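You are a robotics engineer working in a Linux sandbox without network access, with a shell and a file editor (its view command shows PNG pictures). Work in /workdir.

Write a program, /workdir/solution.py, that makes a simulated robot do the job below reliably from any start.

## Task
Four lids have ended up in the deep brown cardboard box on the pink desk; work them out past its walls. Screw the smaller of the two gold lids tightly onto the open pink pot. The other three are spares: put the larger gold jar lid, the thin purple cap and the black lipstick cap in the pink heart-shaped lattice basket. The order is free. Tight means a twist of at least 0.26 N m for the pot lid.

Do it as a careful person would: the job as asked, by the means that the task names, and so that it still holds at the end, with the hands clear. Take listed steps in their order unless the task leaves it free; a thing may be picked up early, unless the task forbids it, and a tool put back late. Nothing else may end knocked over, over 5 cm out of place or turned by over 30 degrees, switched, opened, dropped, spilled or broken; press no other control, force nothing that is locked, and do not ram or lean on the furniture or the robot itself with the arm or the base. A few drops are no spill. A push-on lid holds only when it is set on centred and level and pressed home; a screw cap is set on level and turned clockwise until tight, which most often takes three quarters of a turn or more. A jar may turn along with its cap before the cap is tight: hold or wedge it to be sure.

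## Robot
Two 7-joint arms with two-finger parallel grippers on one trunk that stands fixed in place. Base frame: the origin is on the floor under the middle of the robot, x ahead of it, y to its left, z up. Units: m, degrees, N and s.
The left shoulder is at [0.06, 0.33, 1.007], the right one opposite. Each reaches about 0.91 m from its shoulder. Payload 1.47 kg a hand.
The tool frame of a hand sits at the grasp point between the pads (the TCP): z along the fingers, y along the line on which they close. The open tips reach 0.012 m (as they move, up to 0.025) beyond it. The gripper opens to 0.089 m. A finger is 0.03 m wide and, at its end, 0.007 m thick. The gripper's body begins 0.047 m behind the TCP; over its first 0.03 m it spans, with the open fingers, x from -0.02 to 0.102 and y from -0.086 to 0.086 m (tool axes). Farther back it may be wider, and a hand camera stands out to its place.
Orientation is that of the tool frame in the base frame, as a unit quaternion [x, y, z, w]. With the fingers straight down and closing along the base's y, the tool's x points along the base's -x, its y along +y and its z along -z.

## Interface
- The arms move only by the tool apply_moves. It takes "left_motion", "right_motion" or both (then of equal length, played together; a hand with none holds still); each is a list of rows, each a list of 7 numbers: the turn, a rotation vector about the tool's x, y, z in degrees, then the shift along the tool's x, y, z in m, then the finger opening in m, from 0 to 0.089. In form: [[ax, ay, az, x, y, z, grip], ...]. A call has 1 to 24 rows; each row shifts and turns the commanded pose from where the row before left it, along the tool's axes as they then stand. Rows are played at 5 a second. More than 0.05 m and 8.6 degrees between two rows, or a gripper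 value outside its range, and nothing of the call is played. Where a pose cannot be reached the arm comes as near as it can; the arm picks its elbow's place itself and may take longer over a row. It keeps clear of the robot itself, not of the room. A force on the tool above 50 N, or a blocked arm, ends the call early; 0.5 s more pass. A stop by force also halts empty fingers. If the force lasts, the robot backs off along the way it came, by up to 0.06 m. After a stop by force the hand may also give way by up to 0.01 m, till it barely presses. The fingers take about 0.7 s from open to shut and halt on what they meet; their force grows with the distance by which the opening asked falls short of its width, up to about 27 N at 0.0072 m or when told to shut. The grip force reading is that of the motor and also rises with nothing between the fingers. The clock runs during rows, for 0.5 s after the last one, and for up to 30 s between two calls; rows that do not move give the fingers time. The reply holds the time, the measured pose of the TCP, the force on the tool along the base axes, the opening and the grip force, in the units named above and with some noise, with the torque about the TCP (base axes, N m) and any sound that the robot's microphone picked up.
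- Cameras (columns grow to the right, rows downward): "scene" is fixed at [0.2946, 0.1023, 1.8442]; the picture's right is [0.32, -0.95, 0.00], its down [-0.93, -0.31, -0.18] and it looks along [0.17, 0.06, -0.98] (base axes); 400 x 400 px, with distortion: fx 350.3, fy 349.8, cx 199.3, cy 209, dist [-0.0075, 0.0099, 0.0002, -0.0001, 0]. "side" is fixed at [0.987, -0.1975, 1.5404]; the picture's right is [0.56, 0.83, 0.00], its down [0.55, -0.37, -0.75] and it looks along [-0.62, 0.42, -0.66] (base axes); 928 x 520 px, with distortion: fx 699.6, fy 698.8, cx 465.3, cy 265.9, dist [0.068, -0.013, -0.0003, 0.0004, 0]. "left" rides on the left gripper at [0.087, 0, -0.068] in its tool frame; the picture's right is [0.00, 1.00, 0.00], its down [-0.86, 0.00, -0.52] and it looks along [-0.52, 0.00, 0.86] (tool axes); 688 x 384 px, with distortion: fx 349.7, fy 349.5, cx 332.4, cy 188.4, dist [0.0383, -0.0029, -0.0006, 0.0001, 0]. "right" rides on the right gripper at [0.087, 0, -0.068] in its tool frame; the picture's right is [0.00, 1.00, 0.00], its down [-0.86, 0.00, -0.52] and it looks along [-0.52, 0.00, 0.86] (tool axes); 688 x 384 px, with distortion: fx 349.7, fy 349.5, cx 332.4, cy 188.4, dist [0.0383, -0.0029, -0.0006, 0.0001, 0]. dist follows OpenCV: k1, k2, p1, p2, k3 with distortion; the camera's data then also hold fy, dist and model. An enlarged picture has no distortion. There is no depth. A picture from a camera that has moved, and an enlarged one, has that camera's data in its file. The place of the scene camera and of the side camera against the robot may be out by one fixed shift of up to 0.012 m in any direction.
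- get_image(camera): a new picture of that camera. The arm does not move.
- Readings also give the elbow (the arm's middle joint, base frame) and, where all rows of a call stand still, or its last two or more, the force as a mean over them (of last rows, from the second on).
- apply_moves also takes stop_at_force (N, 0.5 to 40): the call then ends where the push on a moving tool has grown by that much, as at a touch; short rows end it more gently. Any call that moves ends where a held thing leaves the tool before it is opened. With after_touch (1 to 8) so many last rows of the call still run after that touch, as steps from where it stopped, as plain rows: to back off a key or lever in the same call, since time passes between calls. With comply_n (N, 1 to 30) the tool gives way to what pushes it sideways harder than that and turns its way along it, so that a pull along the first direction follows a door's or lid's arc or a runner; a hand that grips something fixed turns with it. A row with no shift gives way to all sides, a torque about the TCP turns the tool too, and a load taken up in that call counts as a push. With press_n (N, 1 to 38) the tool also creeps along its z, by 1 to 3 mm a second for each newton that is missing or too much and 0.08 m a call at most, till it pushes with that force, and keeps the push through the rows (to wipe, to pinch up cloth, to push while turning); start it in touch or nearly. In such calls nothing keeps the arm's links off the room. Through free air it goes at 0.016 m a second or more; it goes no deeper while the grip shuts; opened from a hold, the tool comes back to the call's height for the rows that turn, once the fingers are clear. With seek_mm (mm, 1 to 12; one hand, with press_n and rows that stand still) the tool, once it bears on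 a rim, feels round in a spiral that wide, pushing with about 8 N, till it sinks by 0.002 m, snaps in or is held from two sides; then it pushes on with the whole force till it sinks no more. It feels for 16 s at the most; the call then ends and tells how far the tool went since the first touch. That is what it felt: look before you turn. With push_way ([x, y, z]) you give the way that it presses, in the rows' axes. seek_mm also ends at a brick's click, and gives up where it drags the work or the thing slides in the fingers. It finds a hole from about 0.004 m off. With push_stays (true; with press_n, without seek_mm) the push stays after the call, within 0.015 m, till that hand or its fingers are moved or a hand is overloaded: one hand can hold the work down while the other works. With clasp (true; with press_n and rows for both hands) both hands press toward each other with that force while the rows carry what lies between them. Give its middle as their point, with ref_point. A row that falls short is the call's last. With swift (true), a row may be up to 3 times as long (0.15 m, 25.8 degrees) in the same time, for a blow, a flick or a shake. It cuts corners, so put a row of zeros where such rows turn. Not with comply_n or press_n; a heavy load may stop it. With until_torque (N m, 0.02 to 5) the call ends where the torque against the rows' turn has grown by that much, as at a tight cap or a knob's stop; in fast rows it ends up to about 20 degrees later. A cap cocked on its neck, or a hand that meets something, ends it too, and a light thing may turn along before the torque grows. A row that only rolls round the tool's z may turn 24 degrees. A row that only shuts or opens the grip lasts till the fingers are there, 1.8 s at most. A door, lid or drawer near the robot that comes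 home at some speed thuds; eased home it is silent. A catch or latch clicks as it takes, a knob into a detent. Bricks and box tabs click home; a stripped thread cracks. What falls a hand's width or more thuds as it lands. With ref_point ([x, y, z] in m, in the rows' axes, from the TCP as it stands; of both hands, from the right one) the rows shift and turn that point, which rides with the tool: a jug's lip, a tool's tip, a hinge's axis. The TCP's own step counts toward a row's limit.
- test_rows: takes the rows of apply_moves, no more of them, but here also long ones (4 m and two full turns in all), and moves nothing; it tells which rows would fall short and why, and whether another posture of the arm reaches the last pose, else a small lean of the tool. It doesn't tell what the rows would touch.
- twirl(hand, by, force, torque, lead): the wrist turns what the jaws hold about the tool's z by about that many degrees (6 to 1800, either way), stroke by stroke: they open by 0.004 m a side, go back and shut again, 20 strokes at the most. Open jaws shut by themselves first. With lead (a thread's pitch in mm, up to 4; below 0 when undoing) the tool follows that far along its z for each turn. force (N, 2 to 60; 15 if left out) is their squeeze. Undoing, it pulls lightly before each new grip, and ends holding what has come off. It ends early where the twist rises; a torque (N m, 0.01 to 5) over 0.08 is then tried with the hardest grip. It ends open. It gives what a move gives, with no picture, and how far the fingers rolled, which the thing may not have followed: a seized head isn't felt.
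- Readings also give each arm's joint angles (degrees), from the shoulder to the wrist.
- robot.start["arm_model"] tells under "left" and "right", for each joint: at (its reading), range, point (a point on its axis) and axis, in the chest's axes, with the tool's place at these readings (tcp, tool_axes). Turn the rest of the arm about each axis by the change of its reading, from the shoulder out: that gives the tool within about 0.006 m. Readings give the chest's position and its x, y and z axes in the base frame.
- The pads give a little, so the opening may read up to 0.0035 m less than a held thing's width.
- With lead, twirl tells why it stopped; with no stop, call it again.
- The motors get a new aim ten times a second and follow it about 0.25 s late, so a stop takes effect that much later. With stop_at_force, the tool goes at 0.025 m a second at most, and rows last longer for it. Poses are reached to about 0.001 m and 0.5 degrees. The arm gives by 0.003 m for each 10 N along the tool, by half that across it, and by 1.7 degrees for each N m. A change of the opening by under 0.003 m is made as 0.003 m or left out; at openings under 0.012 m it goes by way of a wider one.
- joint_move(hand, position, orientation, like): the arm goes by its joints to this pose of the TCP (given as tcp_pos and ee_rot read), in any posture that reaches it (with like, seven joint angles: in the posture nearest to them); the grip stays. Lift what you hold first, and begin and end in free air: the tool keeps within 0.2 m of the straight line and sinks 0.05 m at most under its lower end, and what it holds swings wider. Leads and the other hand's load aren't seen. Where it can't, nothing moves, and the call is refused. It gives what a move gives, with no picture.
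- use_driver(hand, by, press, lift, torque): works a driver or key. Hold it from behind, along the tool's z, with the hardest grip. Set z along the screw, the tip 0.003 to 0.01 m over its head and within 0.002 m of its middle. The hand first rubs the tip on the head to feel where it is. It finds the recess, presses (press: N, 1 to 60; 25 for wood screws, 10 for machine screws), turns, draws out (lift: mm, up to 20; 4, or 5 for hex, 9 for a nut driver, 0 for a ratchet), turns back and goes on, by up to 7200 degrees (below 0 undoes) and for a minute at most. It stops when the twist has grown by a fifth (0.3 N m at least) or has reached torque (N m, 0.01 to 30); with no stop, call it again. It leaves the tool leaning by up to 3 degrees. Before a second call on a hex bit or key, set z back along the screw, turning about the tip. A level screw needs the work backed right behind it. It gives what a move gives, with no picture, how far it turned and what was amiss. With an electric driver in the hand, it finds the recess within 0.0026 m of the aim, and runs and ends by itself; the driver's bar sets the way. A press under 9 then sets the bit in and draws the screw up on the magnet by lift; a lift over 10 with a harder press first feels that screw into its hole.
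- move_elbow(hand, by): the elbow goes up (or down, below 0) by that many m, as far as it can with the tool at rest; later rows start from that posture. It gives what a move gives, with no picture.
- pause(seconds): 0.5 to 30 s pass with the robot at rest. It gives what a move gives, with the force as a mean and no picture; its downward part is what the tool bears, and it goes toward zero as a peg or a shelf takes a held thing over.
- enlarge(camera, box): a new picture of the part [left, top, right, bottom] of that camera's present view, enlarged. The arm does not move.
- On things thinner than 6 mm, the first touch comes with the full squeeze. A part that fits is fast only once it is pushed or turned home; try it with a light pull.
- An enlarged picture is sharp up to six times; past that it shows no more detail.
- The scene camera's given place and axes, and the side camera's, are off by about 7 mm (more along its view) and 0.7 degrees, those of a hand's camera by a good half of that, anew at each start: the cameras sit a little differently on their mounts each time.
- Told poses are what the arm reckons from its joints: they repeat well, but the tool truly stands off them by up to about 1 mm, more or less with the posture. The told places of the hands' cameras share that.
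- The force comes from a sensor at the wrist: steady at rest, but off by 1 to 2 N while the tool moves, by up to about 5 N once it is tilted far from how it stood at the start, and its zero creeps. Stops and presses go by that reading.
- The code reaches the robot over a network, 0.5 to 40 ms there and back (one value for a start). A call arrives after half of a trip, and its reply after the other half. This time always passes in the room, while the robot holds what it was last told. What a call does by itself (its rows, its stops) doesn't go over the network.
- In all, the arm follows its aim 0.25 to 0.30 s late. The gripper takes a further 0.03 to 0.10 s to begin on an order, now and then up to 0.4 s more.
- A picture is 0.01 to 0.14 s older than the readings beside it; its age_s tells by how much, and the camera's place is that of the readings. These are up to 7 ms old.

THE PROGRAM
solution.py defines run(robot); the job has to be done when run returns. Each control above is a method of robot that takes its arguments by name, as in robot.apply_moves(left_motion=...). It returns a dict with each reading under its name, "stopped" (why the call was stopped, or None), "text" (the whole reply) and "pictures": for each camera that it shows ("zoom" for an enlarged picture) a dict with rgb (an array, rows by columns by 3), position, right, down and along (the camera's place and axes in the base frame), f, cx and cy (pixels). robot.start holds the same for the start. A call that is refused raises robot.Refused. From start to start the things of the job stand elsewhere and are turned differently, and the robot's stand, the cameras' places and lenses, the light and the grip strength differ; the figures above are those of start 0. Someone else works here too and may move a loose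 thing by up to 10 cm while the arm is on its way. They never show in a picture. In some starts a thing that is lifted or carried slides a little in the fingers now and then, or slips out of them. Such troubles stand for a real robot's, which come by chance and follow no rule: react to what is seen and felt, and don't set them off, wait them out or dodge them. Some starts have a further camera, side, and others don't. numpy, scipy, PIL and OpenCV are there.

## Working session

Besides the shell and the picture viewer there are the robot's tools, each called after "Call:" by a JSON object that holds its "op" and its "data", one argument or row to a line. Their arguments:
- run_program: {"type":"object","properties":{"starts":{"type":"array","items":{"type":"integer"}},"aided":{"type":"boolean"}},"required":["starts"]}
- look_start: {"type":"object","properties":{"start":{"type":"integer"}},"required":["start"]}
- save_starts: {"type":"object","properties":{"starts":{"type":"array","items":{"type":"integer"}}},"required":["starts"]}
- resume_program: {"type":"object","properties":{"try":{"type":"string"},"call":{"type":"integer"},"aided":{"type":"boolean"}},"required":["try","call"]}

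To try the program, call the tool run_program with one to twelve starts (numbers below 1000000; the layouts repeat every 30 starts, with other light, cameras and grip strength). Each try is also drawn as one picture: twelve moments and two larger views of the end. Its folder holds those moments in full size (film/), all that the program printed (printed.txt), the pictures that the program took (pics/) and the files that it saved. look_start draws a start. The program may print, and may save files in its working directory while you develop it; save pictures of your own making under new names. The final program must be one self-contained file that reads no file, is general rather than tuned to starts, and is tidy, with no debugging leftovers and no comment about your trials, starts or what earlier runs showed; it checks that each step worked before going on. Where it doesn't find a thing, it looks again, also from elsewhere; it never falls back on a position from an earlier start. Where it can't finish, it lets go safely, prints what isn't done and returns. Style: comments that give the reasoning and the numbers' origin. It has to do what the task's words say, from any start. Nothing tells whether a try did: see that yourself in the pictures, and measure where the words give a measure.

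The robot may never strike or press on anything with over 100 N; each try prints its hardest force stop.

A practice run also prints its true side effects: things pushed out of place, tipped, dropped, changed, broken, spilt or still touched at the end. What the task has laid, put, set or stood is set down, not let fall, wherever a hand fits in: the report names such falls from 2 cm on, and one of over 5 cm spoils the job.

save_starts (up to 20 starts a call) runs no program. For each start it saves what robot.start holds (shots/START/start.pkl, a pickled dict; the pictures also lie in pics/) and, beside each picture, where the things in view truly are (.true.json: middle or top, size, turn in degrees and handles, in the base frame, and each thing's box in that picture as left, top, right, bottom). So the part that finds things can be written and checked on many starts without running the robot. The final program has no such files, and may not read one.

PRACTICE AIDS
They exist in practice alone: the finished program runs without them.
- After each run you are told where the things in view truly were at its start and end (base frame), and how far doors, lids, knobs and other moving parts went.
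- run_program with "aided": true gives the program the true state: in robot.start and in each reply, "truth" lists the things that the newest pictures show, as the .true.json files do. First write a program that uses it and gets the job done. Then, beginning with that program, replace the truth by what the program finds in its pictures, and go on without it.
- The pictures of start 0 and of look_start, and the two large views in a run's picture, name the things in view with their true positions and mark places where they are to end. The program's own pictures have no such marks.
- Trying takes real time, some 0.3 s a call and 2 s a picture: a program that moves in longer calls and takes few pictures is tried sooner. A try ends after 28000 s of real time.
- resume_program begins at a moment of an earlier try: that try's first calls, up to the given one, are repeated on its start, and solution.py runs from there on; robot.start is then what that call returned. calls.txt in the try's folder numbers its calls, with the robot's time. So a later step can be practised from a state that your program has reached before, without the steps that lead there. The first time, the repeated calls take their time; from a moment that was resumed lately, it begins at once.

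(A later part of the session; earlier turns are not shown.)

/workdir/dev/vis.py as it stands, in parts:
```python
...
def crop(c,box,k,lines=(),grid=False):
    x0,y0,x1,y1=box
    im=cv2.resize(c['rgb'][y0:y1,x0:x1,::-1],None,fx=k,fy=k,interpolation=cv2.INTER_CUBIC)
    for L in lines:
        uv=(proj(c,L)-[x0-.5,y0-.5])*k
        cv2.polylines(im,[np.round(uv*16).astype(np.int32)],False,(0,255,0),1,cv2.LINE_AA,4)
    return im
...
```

Call:
{"op": "run_program", "data": {
  "starts": [220,115,116,117,118,119,120,121,122,123,124]
}}

```text
start 220: the program ran to its end; ended at 598 s after 331 calls; force stops 0; side effects: none; picture: runs/051_start220/film.png
truly, at the start (base frame, m): rose balm pot middle [0.552, -0.189, 0.797], turned 122.0 degrees; jar lid middle [0.745, -0.13, 0.786], turned -90.0 degrees; lattice basket top [0.813, 0.187, 0.779], turned -90.0 degrees; lipstick cap middle [0.685, -0.18, 0.8], turned -90.0 degrees; marker cap middle [0.675, -0.12, 0.808], turned -90.0 degrees
truly, at the end (base frame, m): rose balm pot middle [0.558, -0.189, 0.797], turned 112.0 degrees; jar lid middle [0.811, 0.199, 0.786], turned 65.0 degrees; lattice basket top [0.813, 0.187, 0.779], turned -90.0 degrees; lipstick cap middle [0.832, 0.211, 0.814], turned -151.0 degrees; marker cap middle [0.832, 0.15, 0.808], turned 12.0 degrees
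truly, parts that move: calculator clear key slides from 0 (shut) to 3 (open) mm: -0 at the start, -0 to -0 on the way, -0 at the end; calculator one key slides from 0 (shut) to 3 (open) mm: -0 at the start, -0 to -0 on the way, -0 at the end; calculator four key slides from 0 (shut) to 3 (open) mm: -0 at the start, -0 to -0 on the way, -0 at the end; calculator seven key slides from 0 (shut) to 3 (open) mm: -0 at the start, -0 to -0 on the way, -0 at the end; calculator zero key slides from 0 (shut) to 3 (open) mm: -0 at the start, -0 to -0 on the way, -0 at the end; calculator two key slides from 0 (shut) to 3 (open) mm: -0 at the start, -0 to -0 on the way, -0 at the end; calculator five key slides from 0 (shut) to 3 (open) mm: -0 at the start, -0 to -0 on the way, -0 at the end; pink desk upper left drawer slides from 0 (shut) to 220 (open) mm: 0 at the start, 0 to 0 on the way, 0 at the end
the pot lid is screwed on with a twist of 0.41 N m

start 115: the program ran to its end; ended at 471 s after 270 calls; force stops 0; side effects: none; picture: runs/051_start115/film.png
truly, at the start (base frame, m): rose balm pot middle [0.426, -0.045, 0.797], turned -7.0 degrees; jar lid middle [0.595, 0.02, 0.786], turned -90.0 degrees; lattice basket top [0.663, 0.337, 0.779], turned -90.0 degrees; lipstick cap middle [0.535, -0.03, 0.8], turned -90.0 degrees; marker cap middle [0.525, 0.03, 0.808], turned -90.0 degrees; gold hair clip middle [0.395, 0.182, 0.78], turned -2.0 degrees; finger ring middle [0.479, 0.201, 0.798], turned -79.0 degrees; finger ring middle [0.477, 0.232, 0.798], turned -84.0 degrees; finger ring middle [0.477, 0.263, 0.798], turned -93.0 degrees; finger ring middle [0.477, 0.294, 0.798], turned -94.0 degrees; finger ring middle [0.522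, 0.207, 0.798], turned -82.0 degrees; finger ring middle [0.518, 0.234, 0.798], turned -81.0 degrees; finger ring middle [0.475, 0.321, 0.798], turned -78.0 degrees; finger ring middle [0.519, 0.264, 0.798], turned -80.0 degrees; ring tray middle [0.496, 0.279, 0.791], turned -87.0 degrees; finger ring middle [0.514, 0.297, 0.798], turned -79.0 degrees
truly, at the end (base frame, m): rose balm pot middle [0.428, -0.045, 0.797], turned -11.0 degrees; jar lid middle [0.662, 0.352, 0.786], turned 55.0 degrees; lattice basket top [0.661, 0.338, 0.779], turned -90.0 degrees; lipstick cap middle [0.679, 0.297, 0.8], turned 63.0 degrees; marker cap middle [0.65, 0.303, 0.808], turned 87.0 degrees; finger ring middle [0.471, 0.352, 0.798], turned -88.0 degrees; finger ring middle [0.475, 0.321, 0.798], turned -78.0 degrees; finger ring middle [0.477, 0.294, 0.798], turned -94.0 degrees; finger ring middle [0.477, 0.232, 0.798], turned -84.0 degrees; finger ring middle [0.513, 0.354, 0.798], turned -86.0 degrees; finger ring middle [0.514, 0.297, 0.798], turned -79.0 degrees; finger ring middle [0.479, 0.201, 0.798], turned -79.0 degrees; finger ring middle [0.519, 0.264, 0.798], turned -80.0 degrees; ring tray middle [0.496, 0.279, 0.791], turned -87.0 degrees; gold hair clip middle [0.395, 0.182, 0.78], turned -2.0 degrees; finger ring middle [0.518, 0.234, 0.798], turned -81.0 degrees
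truly, parts that move: card terminal ok key slides from 0 (shut) to 3 (open) mm: -0 at the start, -0 to -0 on the way, -0 at the end; calculator seven key slides from 0 (shut) to 3 (open) mm: -0 at the start, -0 to -0 on the way, -0 at the end; calculator clear key slides from 0 (shut) to 3 (open) mm: -0 at the start, -0 to -0 on the way, -0 at the end; calculator one key slides from 0 (shut) to 3 (open) mm: -0 at the start, -0 to -0 on the way, -0 at the end; calculator four key slides from 0 (shut) to 3 (open) mm: -0 at the start, -0 to -0 on the way, -0 at the end; calculator zero key slides from 0 (shut) to 3 (open) mm: -0 at the start, -0 to -0 on the way, -0 at the end; calculator two key slides from 0 (shut) to 3 (open) mm: -0 at the start, -0 to -0 on the way, -0 at the end; calculator five key slides from 0 (shut) to 3 (open) mm: -0 at the start, -0 to -0 on the way, -0 at the end
the pot lid is screwed on with a twist of 0.40 N m

start 116: the program ran to its end; ended at 444 s after 253 calls; force stops 0; side effects: none; picture: runs/051_start116/film.png
truly, at the start (base frame, m): rose balm pot middle [0.443, -0.088, 0.797], turned -110.0 degrees; jar lid middle [0.645, 0.02, 0.786], turned -90.0 degrees; lattice basket top [0.713, 0.337, 0.779], turned -90.0 degrees; lipstick cap middle [0.585, -0.03, 0.8], turned -90.0 degrees; marker cap middle [0.575, 0.03, 0.808], turned -90.0 degrees; gold hair clip middle [0.445, 0.182, 0.78], turned -2.0 degrees; finger ring middle [0.529, 0.201, 0.798], turned -79.0 degrees; finger ring middle [0.527, 0.232, 0.798], turned -84.0 degrees; finger ring middle [0.527, 0.263, 0.798], turned -93.0 degrees; finger ring middle [0.527, 0.294, 0.798], turned -94.0 degrees; finger ring middle [0.572, 0.207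, 0.798], turned -82.0 degrees; finger ring middle [0.568, 0.234, 0.798], turned -81.0 degrees; finger ring middle [0.525, 0.321, 0.798], turned -78.0 degrees; finger ring middle [0.569, 0.264, 0.798], turned -80.0 degrees; ring tray middle [0.546, 0.279, 0.791], turned -87.0 degrees
truly, at the end (base frame, m): rose balm pot middle [0.448, -0.086, 0.797], turned -120.0 degrees; jar lid middle [0.712, 0.356, 0.786], turned 56.0 degrees; lattice basket top [0.711, 0.337, 0.779], turned -89.0 degrees; lipstick cap middle [0.732, 0.299, 0.8], turned 60.0 degrees; marker cap middle [0.702, 0.305, 0.808], turned 65.0 degrees; finger ring middle [0.521, 0.351, 0.798], turned -88.0 degrees; finger ring middle [0.525, 0.321, 0.798], turned -78.0 degrees; finger ring middle [0.527, 0.294, 0.798], turned -94.0 degrees; finger ring middle [0.527, 0.263, 0.798], turned -93.0 degrees
truly, parts that move: card terminal ok key slides from 0 (shut) to 3 (open) mm: -0 at the start, -0 to -0 on the way, -0 at the end; calculator seven key slides from 0 (shut) to 3 (open) mm: -0 at the start, -0 to -0 on the way, -0 at the end; calculator clear key slides from 0 (shut) to 3 (open) mm: -0 at the start, -0 to -0 on the way, -0 at the end; calculator one key slides from 0 (shut) to 3 (open) mm: -0 at the start, -0 to -0 on the way, -0 at the end; calculator four key slides from 0 (shut) to 3 (open) mm: -0 at the start, -0 to -0 on the way, -0 at the end; calculator zero key slides from 0 (shut) to 3 (open) mm: -0 at the start, -0 to -0 on the way, -0 at the end; calculator two key slides from 0 (shut) to 3 (open) mm: -0 at the start, -0 to -0 on the way, -0 at the end; calculator five key slides from 0 (shut) to 3 (open) mm: -0 at the start, -0 to -0 on the way, -0 at the end
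the pot lid is screwed on with a twist of 0.38 N m

start 117: the program ran to its end; ended at 444 s after 258 calls; force stops 0; side effects: none; picture: runs/051_start117/film.png
truly, at the start (base frame, m): rose balm pot middle [0.473, -0.037, 0.797], turned 81.0 degrees; jar lid middle [0.645, 0.07, 0.786], turned -90.0 degrees; lattice basket top [0.713, 0.387, 0.779], turned -90.0 degrees; lipstick cap middle [0.585, 0.02, 0.8], turned -90.0 degrees; marker cap middle [0.575, 0.08, 0.808], turned -90.0 degrees; gold hair clip middle [0.445, 0.232, 0.78], turned -2.0 degrees; finger ring middle [0.529, 0.251, 0.798], turned -79.0 degrees; finger ring middle [0.527, 0.282, 0.798], turned -84.0 degrees; finger ring middle [0.527, 0.313, 0.798], turned -93.0 degrees; finger ring middle [0.572, 0.257, 0.798], turned -82.0 degrees; finger ring middle [0.568, 0.284, 0.798], turned -81.0 degrees; finger ring middle [0.527, 0.344, 0.798], turned -94.0 degrees; open mailing box middle [0.62, 0.02, 0.82], turned -90.0 degrees; finger ring middle [0.569, 0.314, 0.798], turned -80.0 degrees; ring tray middle [0.546, 0.329, 0.791], turned -87.0 degrees; finger ring middle [0.525, 0.371, 0.798], turned -78.0 degrees
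truly, at the end (base frame, m): rose balm pot middle [0.476, -0.037, 0.797], turned 79.0 degrees; jar lid middle [0.713, 0.396, 0.786], turned 63.0 degrees; lattice basket top [0.713, 0.387, 0.779], turned -90.0 degrees; lipstick cap middle [0.708, 0.422, 0.814], turned 96.0 degrees; marker cap middle [0.702, 0.347, 0.808], turned 70.0 degrees; gold hair clip middle [0.445, 0.232, 0.78], turned -2.0 degrees; finger ring middle [0.527, 0.344, 0.798], turned -94.0 degrees; finger ring middle [0.527, 0.313, 0.798], turned -93.0 degrees; finger ring middle [0.525, 0.371, 0.798], turned -78.0 degrees; finger ring middle [0.527, 0.282, 0.798], turned -84.0 degrees; finger ring middle [0.521, 0.401, 0.798], turned -88.0 degrees; finger ring middle [0.529, 0.251, 0.798], turned -79.0 degrees
truly, parts that move: card terminal ok key slides from 0 (shut) to 3 (open) mm: -0 at the start, -0 to -0 on the way, -0 at the end; calculator seven key slides from 0 (shut) to 3 (open) mm: -0 at the start, -0 to -0 on the way, -0 at the end; calculator clear key slides from 0 (shut) to 3 (open) mm: -0 at the start, -0 to -0 on the way, -0 at the end; calculator one key slides from 0 (shut) to 3 (open) mm: -0 at the start, -0 to -0 on the way, -0 at the end; calculator four key slides from 0 (shut) to 3 (open) mm: -0 at the start, -0 to -0 on the way, -0 at the end; calculator zero key slides from 0 (shut) to 3 (open) mm: -0 at the start, -0 to -0 on the way, -0 at the end; calculator two key slides from 0 (shut) to 3 (open) mm: -0 at the start, -0 to -0 on the way, -0 at the end; calculator five key slides from 0 (shut) to 3 (open) mm: -0 at the start, -0 to -0 on the way, -0 at the end
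the pot lid is screwed on with a twist of 0.38 N m

start 118: the program ran to its end; ended at 505 s after 284 calls; force stops 0; side effects: none; picture: runs/051_start118/film.png
truly, at the start (base frame, m): rose balm pot middle [0.454, -0.12, 0.797], turned 55.0 degrees; jar lid middle [0.645, -0.03, 0.786], turned -90.0 degrees; lattice basket top [0.713, 0.287, 0.779], turned -90.0 degrees; lipstick cap middle [0.585, -0.08, 0.8], turned -90.0 degrees; marker cap middle [0.575, -0.02, 0.808], turned -90.0 degrees; gold hair clip middle [0.445, 0.132, 0.78], turned -2.0 degrees; finger ring middle [0.529, 0.151, 0.798], turned -79.0 degrees; finger ring middle [0.527, 0.182, 0.798], turned -84.0 degrees; finger ring middle [0.527, 0.213, 0.798], turned -93.0 degrees; finger ring middle [0.527, 0.244, 0.798], turned -94.0 degrees
truly, at the end (base frame, m): rose balm pot middle [0.462, -0.118, 0.797], turned 33.0 degrees; jar lid middle [0.714, 0.301, 0.786], turned 40.0 degrees; lattice basket top [0.712, 0.287, 0.779], turned -90.0 degrees; lipstick cap middle [0.703, 0.318, 0.814], turned 71.0 degrees; marker cap middle [0.703, 0.25, 0.808], turned 87.0 degrees; finger ring middle [0.521, 0.301, 0.798], turned -88.0 degrees; finger ring middle [0.525, 0.271, 0.798], turned -78.0 degrees; pot lid middle [0.462, -0.118, 0.817], turned 32.0 degrees; finger ring middle [0.527, 0.244, 0.798], turned -94.0 degrees
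truly, parts that move: calculator seven key slides from 0 (shut) to 3 (open) mm: -0 at the start, -0 to -0 on the way, -0 at the end; calculator clear key slides from 0 (shut) to 3 (open) mm: -0 at the start, -0 to -0 on the way, -0 at the end; calculator one key slides from 0 (shut) to 3 (open) mm: -0 at the start, -0 to -0 on the way, -0 at the end; calculator four key slides from 0 (shut) to 3 (open) mm: -0 at the start, -0 to -0 on the way, -0 at the end; calculator zero key slides from 0 (shut) to 3 (open) mm: -0 at the start, -0 to -0 on the way, -0 at the end; calculator two key slides from 0 (shut) to 3 (open) mm: -0 at the start, -0 to -0 on the way, -0 at the end; calculator five key slides from 0 (shut) to 3 (open) mm: -0 at the start, -0 to -0 on the way, -0 at the end; calculator eight key slides from 0 (shut) to 3 (open) mm: -0 at the start, -0 to -0 on the way, -0 at the end
put the jar lid in the basket: the jar lid slipped out of the fingers
the pot lid is screwed on with a twist of 0.43 N m

start 119: the program ran to its end; ended at 444 s after 252 calls; force stops 0; side effects: none; picture: runs/051_start119/film.png
truly, at the start (base frame, m): rose balm pot middle [0.354, 0.15, 0.797], turned 154.0 degrees; jar lid middle [0.545, 0.07, 0.786], turned -90.0 degrees; lattice basket top [0.613, 0.387, 0.779], turned -90.0 degrees; lipstick cap middle [0.485, 0.02, 0.8], turned -90.0 degrees; marker cap middle [0.475, 0.08, 0.808], turned -90.0 degrees; open mailing box middle [0.52, 0.02, 0.82], turned -90.0 degrees; pot lid middle [0.55, -0.04, 0.786], turned -90.0 degrees; finger ring middle [0.429, 0.251, 0.798], turned -79.0 degrees; finger ring middle [0.427, 0.282, 0.798], turned -84.0 degrees; gold hair clip middle [0.345, 0.232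, 0.78], turned -2.0 degrees; finger ring middle [0.427, 0.313, 0.798], turned -93.0 degrees; finger ring middle [0.472, 0.257, 0.798], turned -82.0 degrees; finger ring middle [0.468, 0.284, 0.798], turned -81.0 degrees; finger ring middle [0.427, 0.344, 0.798], turned -94.0 degrees; finger ring middle [0.469, 0.314, 0.798], turned -80.0 degrees
truly, at the end (base frame, m): rose balm pot middle [0.358, 0.153, 0.797], turned 147.0 degrees; jar lid middle [0.61, 0.402, 0.786], turned 71.0 degrees; lattice basket top [0.611, 0.387, 0.779], turned -90.0 degrees; lipstick cap middle [0.631, 0.349, 0.8], turned 87.0 degrees; marker cap middle [0.602, 0.353, 0.808], turned 62.0 degrees; finger ring middle [0.427, 0.344, 0.798], turned -94.0 degrees; finger ring middle [0.427, 0.313, 0.798], turned -93.0 degrees; finger ring middle [0.425, 0.371, 0.798], turned -78.0 degrees; finger ring middle [0.427, 0.282, 0.798], turned -84.0 degrees; finger ring middle [0.421, 0.402, 0.798], turned -88.0 degrees; finger ring middle [0.429, 0.251, 0.798], turned -79.0 degrees; pot lid middle [0.358, 0.153, 0.817], turned 67.0 degrees; finger ring middle [0.464, 0.347, 0.798], turned -79.0 degrees; finger ring middle [0.462, 0.372, 0.798], turned -92.0 degrees; finger ring middle [0.469, 0.314, 0.798], turned -80.0 degrees; finger ring middle [0.468, 0.284, 0.798], turned -81.0 degrees
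truly, parts that move: card terminal ok key slides from 0 (shut) to 3 (open) mm: -0 at the start, -0 to -0 on the way, -0 at the end; calculator seven key slides from 0 (shut) to 3 (open) mm: -0 at the start, -0 to -0 on the way, -0 at the end; calculator clear key slides from 0 (shut) to 3 (open) mm: -0 at the start, -0 to -0 on the way, -0 at the end; calculator one key slides from 0 (shut) to 3 (open) mm: -0 at the start, -0 to -0 on the way, -0 at the end; calculator four key slides from 0 (shut) to 3 (open) mm: -0 at the start, -0 to -0 on the way, -0 at the end; calculator zero key slides from 0 (shut) to 3 (open) mm: -0 at the start, -0 to -0 on the way, -0 at the end; calculator two key slides from 0 (shut) to 3 (open) mm: -0 at the start, -0 to -0 on the way, -0 at the end; calculator five key slides from 0 (shut) to 3 (open) mm: -0 at the start, -0 to -0 on the way, -0 at the end
the pot lid is screwed on with a twist of 0.40 N m

start 120: the program ran to its end; ended at 489 s after 280 calls; force stops 0; side effects: none; picture: runs/051_start120/film.png
truly, at the start (base frame, m): rose balm pot middle [0.397, -0.086, 0.797], turned 96.0 degrees; jar lid middle [0.595, 0.07, 0.786], turned -90.0 degrees; lattice basket top [0.663, 0.387, 0.779], turned -90.0 degrees; lipstick cap middle [0.535, 0.02, 0.8], turned -90.0 degrees; marker cap middle [0.525, 0.08, 0.808], turned -90.0 degrees; gold hair clip middle [0.395, 0.232, 0.78], turned -2.0 degrees; finger ring middle [0.479, 0.251, 0.798], turned -79.0 degrees; finger ring middle [0.477, 0.282, 0.798], turned -84.0 degrees; finger ring middle [0.477, 0.313, 0.798], turned -93.0 degrees; finger ring middle [0.522, 0.257, 0.798], turned -82.0 degrees; finger ring middle [0.477, 0.344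, 0.798], turned -94.0 degrees; finger ring middle [0.518, 0.284, 0.798], turned -81.0 degrees; finger ring middle [0.519, 0.314, 0.798], turned -80.0 degrees; finger ring middle [0.475, 0.371, 0.798], turned -78.0 degrees; ring tray middle [0.496, 0.329, 0.791], turned -87.0 degrees; finger ring middle [0.514, 0.347, 0.798], turned -79.0 degrees
truly, at the end (base frame, m): rose balm pot middle [0.395, -0.082, 0.797], turned 82.0 degrees; jar lid middle [0.667, 0.403, 0.786], turned 64.0 degrees; lattice basket top [0.665, 0.386, 0.779], turned -90.0 degrees; lipstick cap middle [0.69, 0.346, 0.8], turned 90.0 degrees; marker cap middle [0.657, 0.352, 0.808], turned 60.0 degrees; finger ring middle [0.477, 0.344, 0.798], turned -94.0 degrees; finger ring middle [0.477, 0.313, 0.798], turned -93.0 degrees; finger ring middle [0.475, 0.371, 0.798], turned -78.0 degrees; finger ring middle [0.477, 0.282, 0.798], turned -84.0 degrees; finger ring middle [0.471, 0.402, 0.798], turned -88.0 degrees; finger ring middle [0.479, 0.251, 0.798], turned -79.0 degrees; gold hair clip middle [0.395, 0.232, 0.78], turned -2.0 degrees; finger ring middle [0.514, 0.347, 0.798], turned -79.0 degrees; finger ring middle [0.512, 0.372, 0.798], turned -92.0 degrees; finger ring middle [0.519, 0.314, 0.798], turned -80.0 degrees; finger ring middle [0.518, 0.284, 0.798], turned -81.0 degrees
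truly, parts that move: card terminal ok key slides from 0 (shut) to 3 (open) mm: -0 at the start, -0 to -0 on the way, -0 at the end; calculator seven key slides from 0 (shut) to 3 (open) mm: -0 at the start, -0 to -0 on the way, -0 at the end; calculator clear key slides from 0 (shut) to 3 (open) mm: -0 at the start, -0 to -0 on the way, -0 at the end; calculator one key slides from 0 (shut) to 3 (open) mm: -0 at the start, -0 to -0 on the way, -0 at the end; calculator four key slides from 0 (shut) to 3 (open) mm: -0 at the start, -0 to -0 on the way, -0 at the end; calculator zero key slides from 0 (shut) to 3 (open) mm: -0 at the start, -0 to -0 on the way, -0 at the end; calculator two key slides from 0 (shut) to 3 (open) mm: -0 at the start, -0 to -0 on the way, -0 at the end; calculator five key slides from 0 (shut) to 3 (open) mm: -0 at the start, -0 to -0 on the way, -0 at the end
screw the lid onto the pot: the pot lid slipped out of the fingers
the pot lid is screwed on with a twist of 0.39 N m

start 121: the program ran to its end; ended at 492 s after 275 calls; force stops 0; side effects: none; picture: runs/051_start121/film.png
truly, at the start (base frame, m): rose balm pot middle [0.441, -0.032, 0.797], turned 54.0 degrees; jar lid middle [0.645, 0.02, 0.786], turned -90.0 degrees; lattice basket top [0.713, 0.337, 0.779], turned -90.0 degrees; lipstick cap middle [0.585, -0.03, 0.8], turned -90.0 degrees; marker cap middle [0.575, 0.03, 0.808], turned -90.0 degrees; gold hair clip middle [0.445, 0.182, 0.78], turned -2.0 degrees; finger ring middle [0.529, 0.201, 0.798], turned -79.0 degrees; finger ring middle [0.527, 0.232, 0.798], turned -84.0 degrees; finger ring middle [0.527, 0.263, 0.798], turned -93.0 degrees; finger ring middle [0.572, 0.207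, 0.798], turned -82.0 degrees; finger ring middle [0.568, 0.234, 0.798], turned -81.0 degrees; finger ring middle [0.527, 0.294, 0.798], turned -94.0 degrees; finger ring middle [0.569, 0.264, 0.798], turned -80.0 degrees; finger ring middle [0.525, 0.321, 0.798], turned -78.0 degrees; ring tray middle [0.546, 0.279, 0.791], turned -87.0 degrees; finger ring middle [0.564, 0.297, 0.798], turned -79.0 degrees
truly, at the end (base frame, m): rose balm pot middle [0.461, -0.044, 0.797], turned 54.0 degrees; jar lid middle [0.712, 0.355, 0.786], turned 63.0 degrees; lattice basket top [0.713, 0.337, 0.779], turned -90.0 degrees; lipstick cap middle [0.739, 0.299, 0.8], turned 61.0 degrees; marker cap middle [0.706, 0.306, 0.808], turned 87.0 degrees; finger ring middle [0.521, 0.351, 0.798], turned -88.0 degrees; finger ring middle [0.525, 0.321, 0.798], turned -78.0 degrees; finger ring middle [0.527, 0.294, 0.798], turned -94.0 degrees; finger ring middle [0.527, 0.263, 0.798], turned -93.0 degrees
truly, parts that move: card terminal ok key slides from 0 (shut) to 3 (open) mm: -0 at the start, -0 to -0 on the way, -0 at the end; calculator seven key slides from 0 (shut) to 3 (open) mm: -0 at the start, -0 to -0 on the way, -0 at the end; calculator clear key slides from 0 (shut) to 3 (open) mm: -0 at the start, -0 to -0 on the way, -0 at the end; calculator one key slides from 0 (shut) to 3 (open) mm: -0 at the start, -0 to -0 on the way, -0 at the end; calculator four key slides from 0 (shut) to 3 (open) mm: -0 at the start, -0 to -0 on the way, -0 at the end; calculator zero key slides from 0 (shut) to 3 (open) mm: -0 at the start, -0 to -0 on the way, -0 at the end; calculator two key slides from 0 (shut) to 3 (open) mm: -0 at the start, -0 to -0 on the way, -0 at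 the end; calculator five key slides from 0 (shut) to 3 (open) mm: -0 at the start, -0 to -0 on the way, -0 at the end
screw the lid onto the pot: the pot lid slipped out of the fingers
the pot lid is screwed on with a twist of 0.42 N m

start 122: the program ran to its end; ended at 437 s after 247 calls; force stops 0; side effects: none; picture: runs/051_start122/film.png
truly, at the start (base frame, m): rose balm pot middle [0.407, -0.121, 0.797], turned -46.0 degrees; jar lid middle [0.595, 0.02, 0.786], turned -90.0 degrees; lattice basket top [0.663, 0.337, 0.779], turned -90.0 degrees; lipstick cap middle [0.535, -0.03, 0.8], turned -90.0 degrees; marker cap middle [0.525, 0.03, 0.808], turned -90.0 degrees; gold hair clip middle [0.395, 0.182, 0.78], turned -2.0 degrees; finger ring middle [0.479, 0.201, 0.798], turned -79.0 degrees; finger ring middle [0.477, 0.232, 0.798], turned -84.0 degrees; finger ring middle [0.522, 0.207, 0.798], turned -82.0 degrees; finger ring middle [0.477, 0.263, 0.798], turned -93.0 degrees; finger ring middle [0.518, 0.234, 0.798], turned -81.0 degrees; finger ring middle [0.477, 0.294, 0.798], turned -94.0 degrees; finger ring middle [0.519, 0.264, 0.798], turned -80.0 degrees; ring tray middle [0.496, 0.279, 0.791], turned -87.0 degrees; open mailing box middle [0.57, -0.03, 0.82], turned -90.0 degrees; finger ring middle [0.475, 0.321, 0.798], turned -78.0 degrees
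truly, at the end (base frame, m): rose balm pot middle [0.413, -0.12, 0.797], turned -57.0 degrees; jar lid middle [0.66, 0.353, 0.786], turned 53.0 degrees; lattice basket top [0.66, 0.337, 0.779], turned -89.0 degrees; lipstick cap middle [0.674, 0.299, 0.8], turned 90.0 degrees; marker cap middle [0.648, 0.304, 0.808], turned 88.0 degrees; finger ring middle [0.471, 0.352, 0.798], turned -88.0 degrees; finger ring middle [0.475, 0.321, 0.798], turned -78.0 degrees; finger ring middle [0.477, 0.294, 0.798], turned -94.0 degrees; finger ring middle [0.477, 0.263, 0.798], turned -93.0 degrees; finger ring middle [0.477, 0.232, 0.798], turned -84.0 degrees; finger ring middle [0.512, 0.322, 0.798], turned -92.0 degrees; finger ring middle [0.513, 0.354, 0.798], turned -86.0 degrees; finger ring middle [0.514, 0.297, 0.798], turned -79.0 degrees; pot lid middle [0.413, -0.12, 0.817], turned 38.0 degrees; finger ring middle [0.479, 0.201, 0.798], turned -79.0 degrees; finger ring middle [0.519, 0.264, 0.798], turned -80.0 degrees
truly, parts that move: pink desk upper left drawer slides from 0 (shut) to 220 (open) mm: 0 at the start, 0 to 0 on the way, 0 at the end; card terminal ok key slides from 0 (shut) to 3 (open) mm: -0 at the start, -0 to -0 on the way, -0 at the end; calculator clear key slides from 0 (shut) to 3 (open) mm: -0 at the start, -0 to -0 on the way, -0 at the end; calculator one key slides from 0 (shut) to 3 (open) mm: -0 at the start, -0 to -0 on the way, -0 at the end; calculator four key slides from 0 (shut) to 3 (open) mm: -0 at the start, -0 to -0 on the way, -0 at the end; calculator seven key slides from 0 (shut) to 3 (open) mm: -0 at the start, -0 to -0 on the way, -0 at the end; calculator zero key slides from 0 (shut) to 3 (open) mm: -0 at the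 start, -0 to -0 on the way, -0 at the end; calculator two key slides from 0 (shut) to 3 (open) mm: -0 at the start, -0 to -0 on the way, -0 at the end
the pot lid is screwed on with a twist of 0.42 N m

start 123: the program ran to its end; ended at 516 s after 286 calls; force stops 0; side effects: none; picture: runs/051_start123/film.png
truly, at the start (base frame, m): rose balm pot middle [0.367, 0.03, 0.797], turned -108.0 degrees; jar lid middle [0.545, 0.07, 0.786], turned -90.0 degrees; lattice basket top [0.613, 0.387, 0.779], turned -90.0 degrees; lipstick cap middle [0.485, 0.02, 0.8], turned -90.0 degrees; marker cap middle [0.475, 0.08, 0.808], turned -90.0 degrees; open mailing box middle [0.52, 0.02, 0.82], turned -90.0 degrees; finger ring middle [0.429, 0.252, 0.798], turned -79.0 degrees; gold hair clip middle [0.345, 0.232, 0.78], turned -2.0 degrees; finger ring middle [0.427, 0.282, 0.798], turned -84.0 degrees; pot lid middle [0.55, -0.04, 0.786], turned -90.0 degrees; finger ring middle [0.472, 0.257, 0.798], turned -82.0 degrees; finger ring middle [0.427, 0.313, 0.798], turned -93.0 degrees; finger ring middle [0.468, 0.284, 0.798], turned -81.0 degrees; finger ring middle [0.427, 0.344, 0.798], turned -94.0 degrees; finger ring middle [0.469, 0.314, 0.798], turned -80.0 degrees; ring tray middle [0.446, 0.329, 0.791], turned -87.0 degrees
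truly, at the end (base frame, m): rose balm pot middle [0.371, 0.029, 0.797], turned -110.0 degrees; jar lid middle [0.616, 0.404, 0.786], turned 79.0 degrees; lipstick cap middle [0.641, 0.351, 0.8], turned 65.0 degrees; marker cap middle [0.608, 0.355, 0.808], turned 60.0 degrees; finger ring middle [0.427, 0.344, 0.798], turned -94.0 degrees; finger ring middle [0.427, 0.313, 0.798], turned -93.0 degrees; finger ring middle [0.425, 0.371, 0.798], turned -78.0 degrees; finger ring middle [0.427, 0.282, 0.798], turned -84.0 degrees; finger ring middle [0.421, 0.402, 0.798], turned -88.0 degrees; finger ring middle [0.429, 0.252, 0.798], turned -79.0 degrees; finger ring middle [0.463, 0.347, 0.798], turned -79.0 degrees; finger ring middle [0.462, 0.372, 0.798], turned -92.0 degrees; finger ring middle [0.469, 0.314, 0.798], turned -80.0 degrees; finger ring middle [0.468, 0.284, 0.798], turned -81.0 degrees; ring tray middle [0.446, 0.329, 0.791], turned -87.0 degrees; finger ring middle [0.463, 0.405, 0.798], turned -86.0 degrees
truly, parts that move: card terminal ok key slides from 0 (shut) to 3 (open) mm: -0 at the start, -0 to -0 on the way, -0 at the end; calculator seven key slides from 0 (shut) to 3 (open) mm: -0 at the start, -0 to -0 on the way, -0 at the end; calculator clear key slides from 0 (shut) to 3 (open) mm: -0 at the start, -0 to -0 on the way, -0 at the end; calculator one key slides from 0 (shut) to 3 (open) mm: -0 at the start, -0 to -0 on the way, -0 at the end; calculator four key slides from 0 (shut) to 3 (open) mm: -0 at the start, -0 to -0 on the way, -0 at the end; calculator zero key slides from 0 (shut) to 3 (open) mm: -0 at the start, -0 to -0 on the way, -0 at the end; calculator two key slides from 0 (shut) to 3 (open) mm: -0 at the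 start, -0 to -0 on the way, -0 at the end; calculator five key slides from 0 (shut) to 3 (open) mm: -0 at the start, -0 to -0 on the way, -0 at the end
put the jar lid in the basket: the jar lid slipped out of the fingers
the pot lid is screwed on with a twist of 0.39 N m

start 124: the program ran to its end; ended at 459 s after 264 calls; force stops 0; side effects: none; picture: runs/051_start124/film.png
truly, at the start (base frame, m): rose balm pot middle [0.363, 0.025, 0.797], turned -162.0 degrees; jar lid middle [0.545, 0.07, 0.786], turned -90.0 degrees; lattice basket top [0.613, 0.387, 0.779], turned -90.0 degrees; lipstick cap middle [0.485, 0.02, 0.8], turned -90.0 degrees; marker cap middle [0.475, 0.08, 0.808], turned -90.0 degrees; finger ring middle [0.429, 0.252, 0.798], turned -79.0 degrees; gold hair clip middle [0.345, 0.232, 0.78], turned -2.0 degrees; finger ring middle [0.427, 0.282, 0.798], turned -84.0 degrees; finger ring middle [0.427, 0.313, 0.798], turned -93.0 degrees; finger ring middle [0.472, 0.257, 0.798], turned -82.0 degrees; finger ring middle [0.427, 0.344, 0.798], turned -94.0 degrees; finger ring middle [0.468, 0.284, 0.798], turned -81.0 degrees; finger ring middle [0.469, 0.314, 0.798], turned -80.0 degrees; finger ring middle [0.425, 0.371, 0.798], turned -78.0 degrees; open mailing box middle [0.52, 0.02, 0.82], turned -90.0 degrees; ring tray middle [0.446, 0.329, 0.791], turned -87.0 degrees
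truly, at the end (base frame, m): rose balm pot middle [0.366, 0.024, 0.797], turned -166.0 degrees; jar lid middle [0.61, 0.403, 0.786], turned 59.0 degrees; lattice basket top [0.611, 0.388, 0.779], turned -89.0 degrees; lipstick cap middle [0.604, 0.421, 0.814], turned 100.0 degrees; marker cap middle [0.604, 0.349, 0.808], turned 65.0 degrees; finger ring middle [0.427, 0.344, 0.798], turned -94.0 degrees; finger ring middle [0.427, 0.313, 0.798], turned -93.0 degrees; finger ring middle [0.425, 0.371, 0.798], turned -78.0 degrees; finger ring middle [0.427, 0.282, 0.798], turned -84.0 degrees; finger ring middle [0.421, 0.402, 0.798], turned -88.0 degrees; finger ring middle [0.429, 0.252, 0.798], turned -79.0 degrees; finger ring middle [0.463, 0.347, 0.798], turned -79.0 degrees; finger ring middle [0.462, 0.372, 0.798], turned -92.0 degrees; finger ring middle [0.469, 0.314, 0.798], turned -80.0 degrees; finger ring middle [0.468, 0.284, 0.798], turned -81.0 degrees; finger ring middle [0.463, 0.405, 0.798], turned -86.0 degrees
truly, parts that move: card terminal ok key slides from 0 (shut) to 3 (open) mm: -0 at the start, -0 to -0 on the way, -0 at the end; calculator seven key slides from 0 (shut) to 3 (open) mm: -0 at the start, -0 to -0 on the way, -0 at the end; calculator four key slides from 0 (shut) to 3 (open) mm: -0 at the start, -0 to -0 on the way, -0 at the end; calculator clear key slides from 0 (shut) to 3 (open) mm: -0 at the start, -0 to -0 on the way, -0 at the end; calculator one key slides from 0 (shut) to 3 (open) mm: -0 at the start, -0 to -0 on the way, -0 at the end; calculator zero key slides from 0 (shut) to 3 (open) mm: -0 at the start, -0 to -0 on the way, -0 at the end; calculator two key slides from 0 (shut) to 3 (open) mm: -0 at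 the start, -0 to -0 on the way, -0 at the end; calculator five key slides from 0 (shut) to 3 (open) mm: -0 at the start, -0 to -0 on the way, -0 at the end
the pot lid is screwed on with a twist of 0.39 N m
```

```bash
cd /workdir; python3 - <<'E'
from PIL import Image, ImageDraw
import glob
S=[220]+list(range(115,125))
o=Image.new('RGB',(1600,1200))
for k,s in enumerate(S):
    im=Image.open(f'runs/051_start{s}/film.png').convert('RGB').crop((120,600,520,1000))
    f=Image.open(sorted(glob.glob(f'runs/051_start{s}/film/*'))[-1]).convert('RGB')
    if f.size==(640,400): im=f.crop((120,0,520,400))
    ImageDraw.Draw(im).text((4,4),str(s),fill='yellow')
    o.paste(im,((k%4)*400,(k//4)*400))
o.save('dev/m.png')
E
cmp solution.py dev/final_c.py && cmp solution.py runs/051_start124/solution.py && echo same; sed -n 1,30p solution.py
```

```text
same
"""Take four lids out of a cardboard box: one is screwed onto its pot, three go into a basket."""

import contextlib
import copy
import functools
import itertools
from dataclasses import dataclass

import cv2
import numpy as np
from scipy import ndimage
from scipy.optimize import least_squares
from scipy.spatial.distance import cdist
from scipy.spatial.transform import Rotation


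# ---------------------------------------------------------------------------- geometry

X, Y, Z = np.eye(3)
FINGERS_DOWN = np.diag([-1.0, 1.0, -1.0])


def turn(axis, degrees):
    """The rotation about an axis; like most functions here it also works on whole arrays of values."""
    return Rotation.from_rotvec(np.asarray(degrees, float)[..., None] * axis, degrees=True).as_matrix()


def rotate(rot, v):
    return (rot @ v[..., None])[..., 0]
```

View /workdir/dev/m.png

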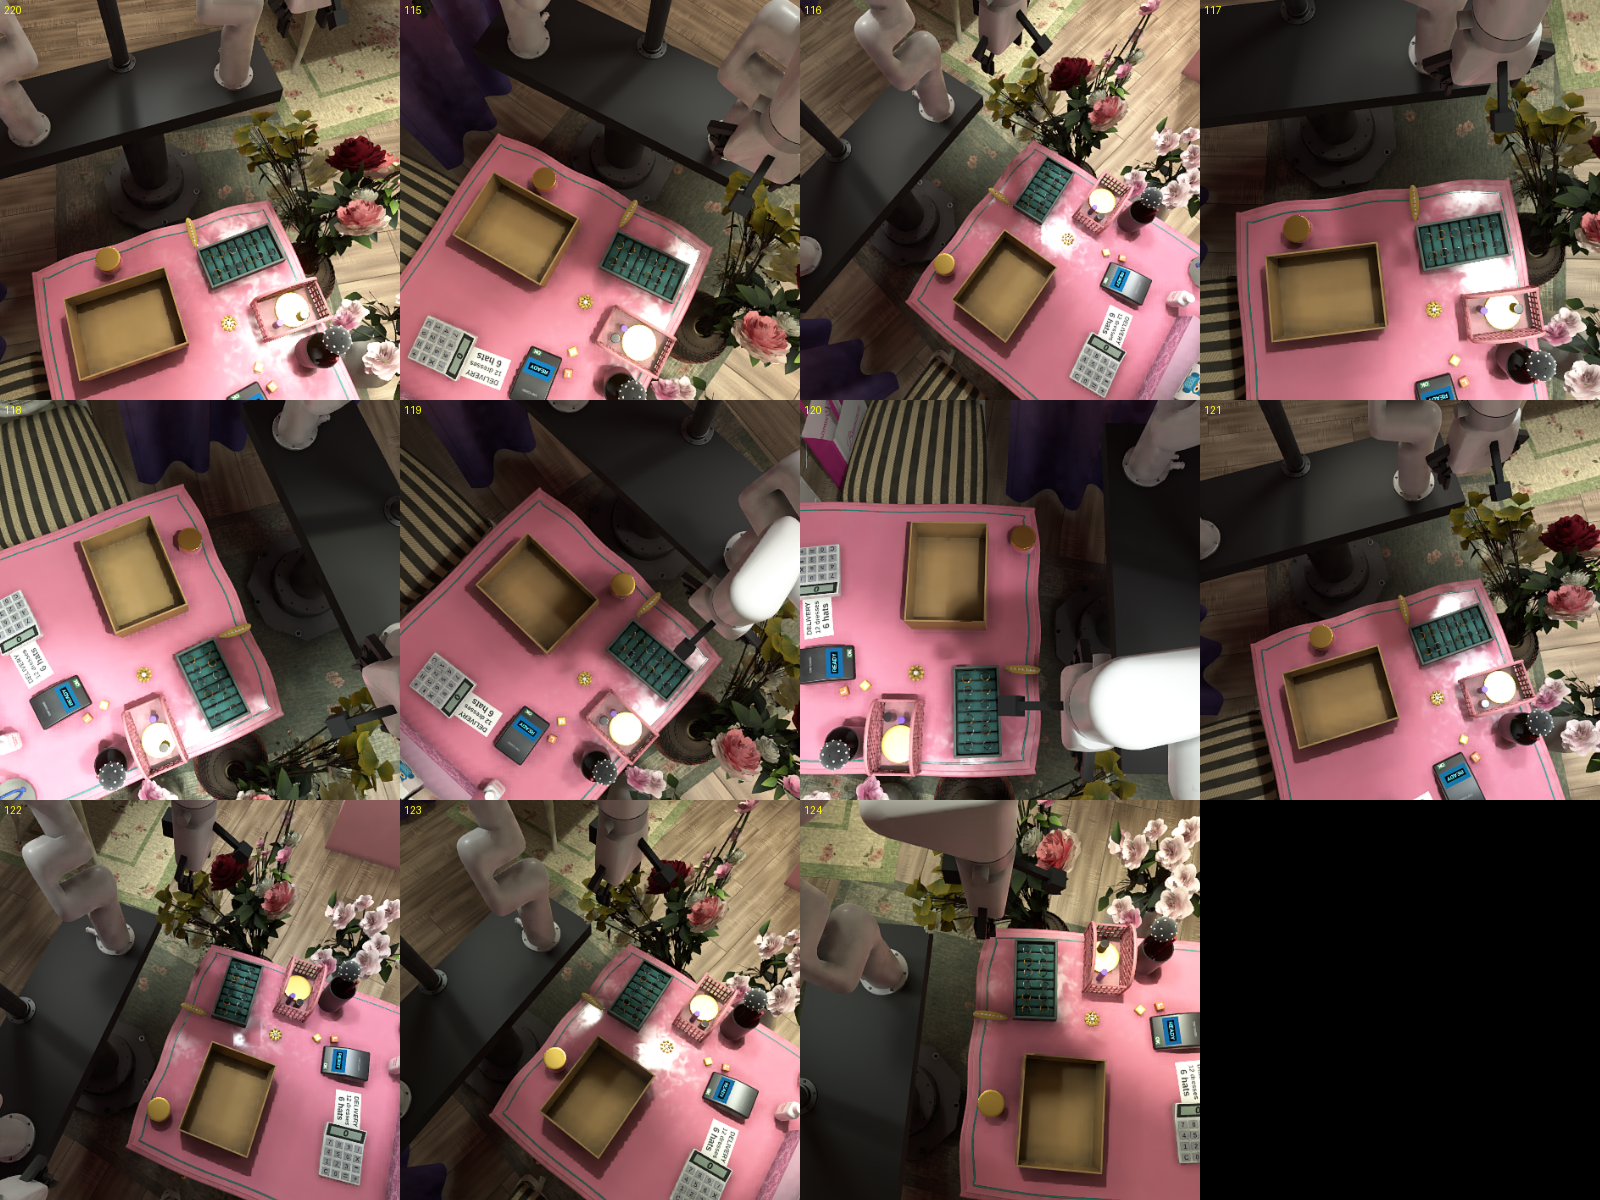

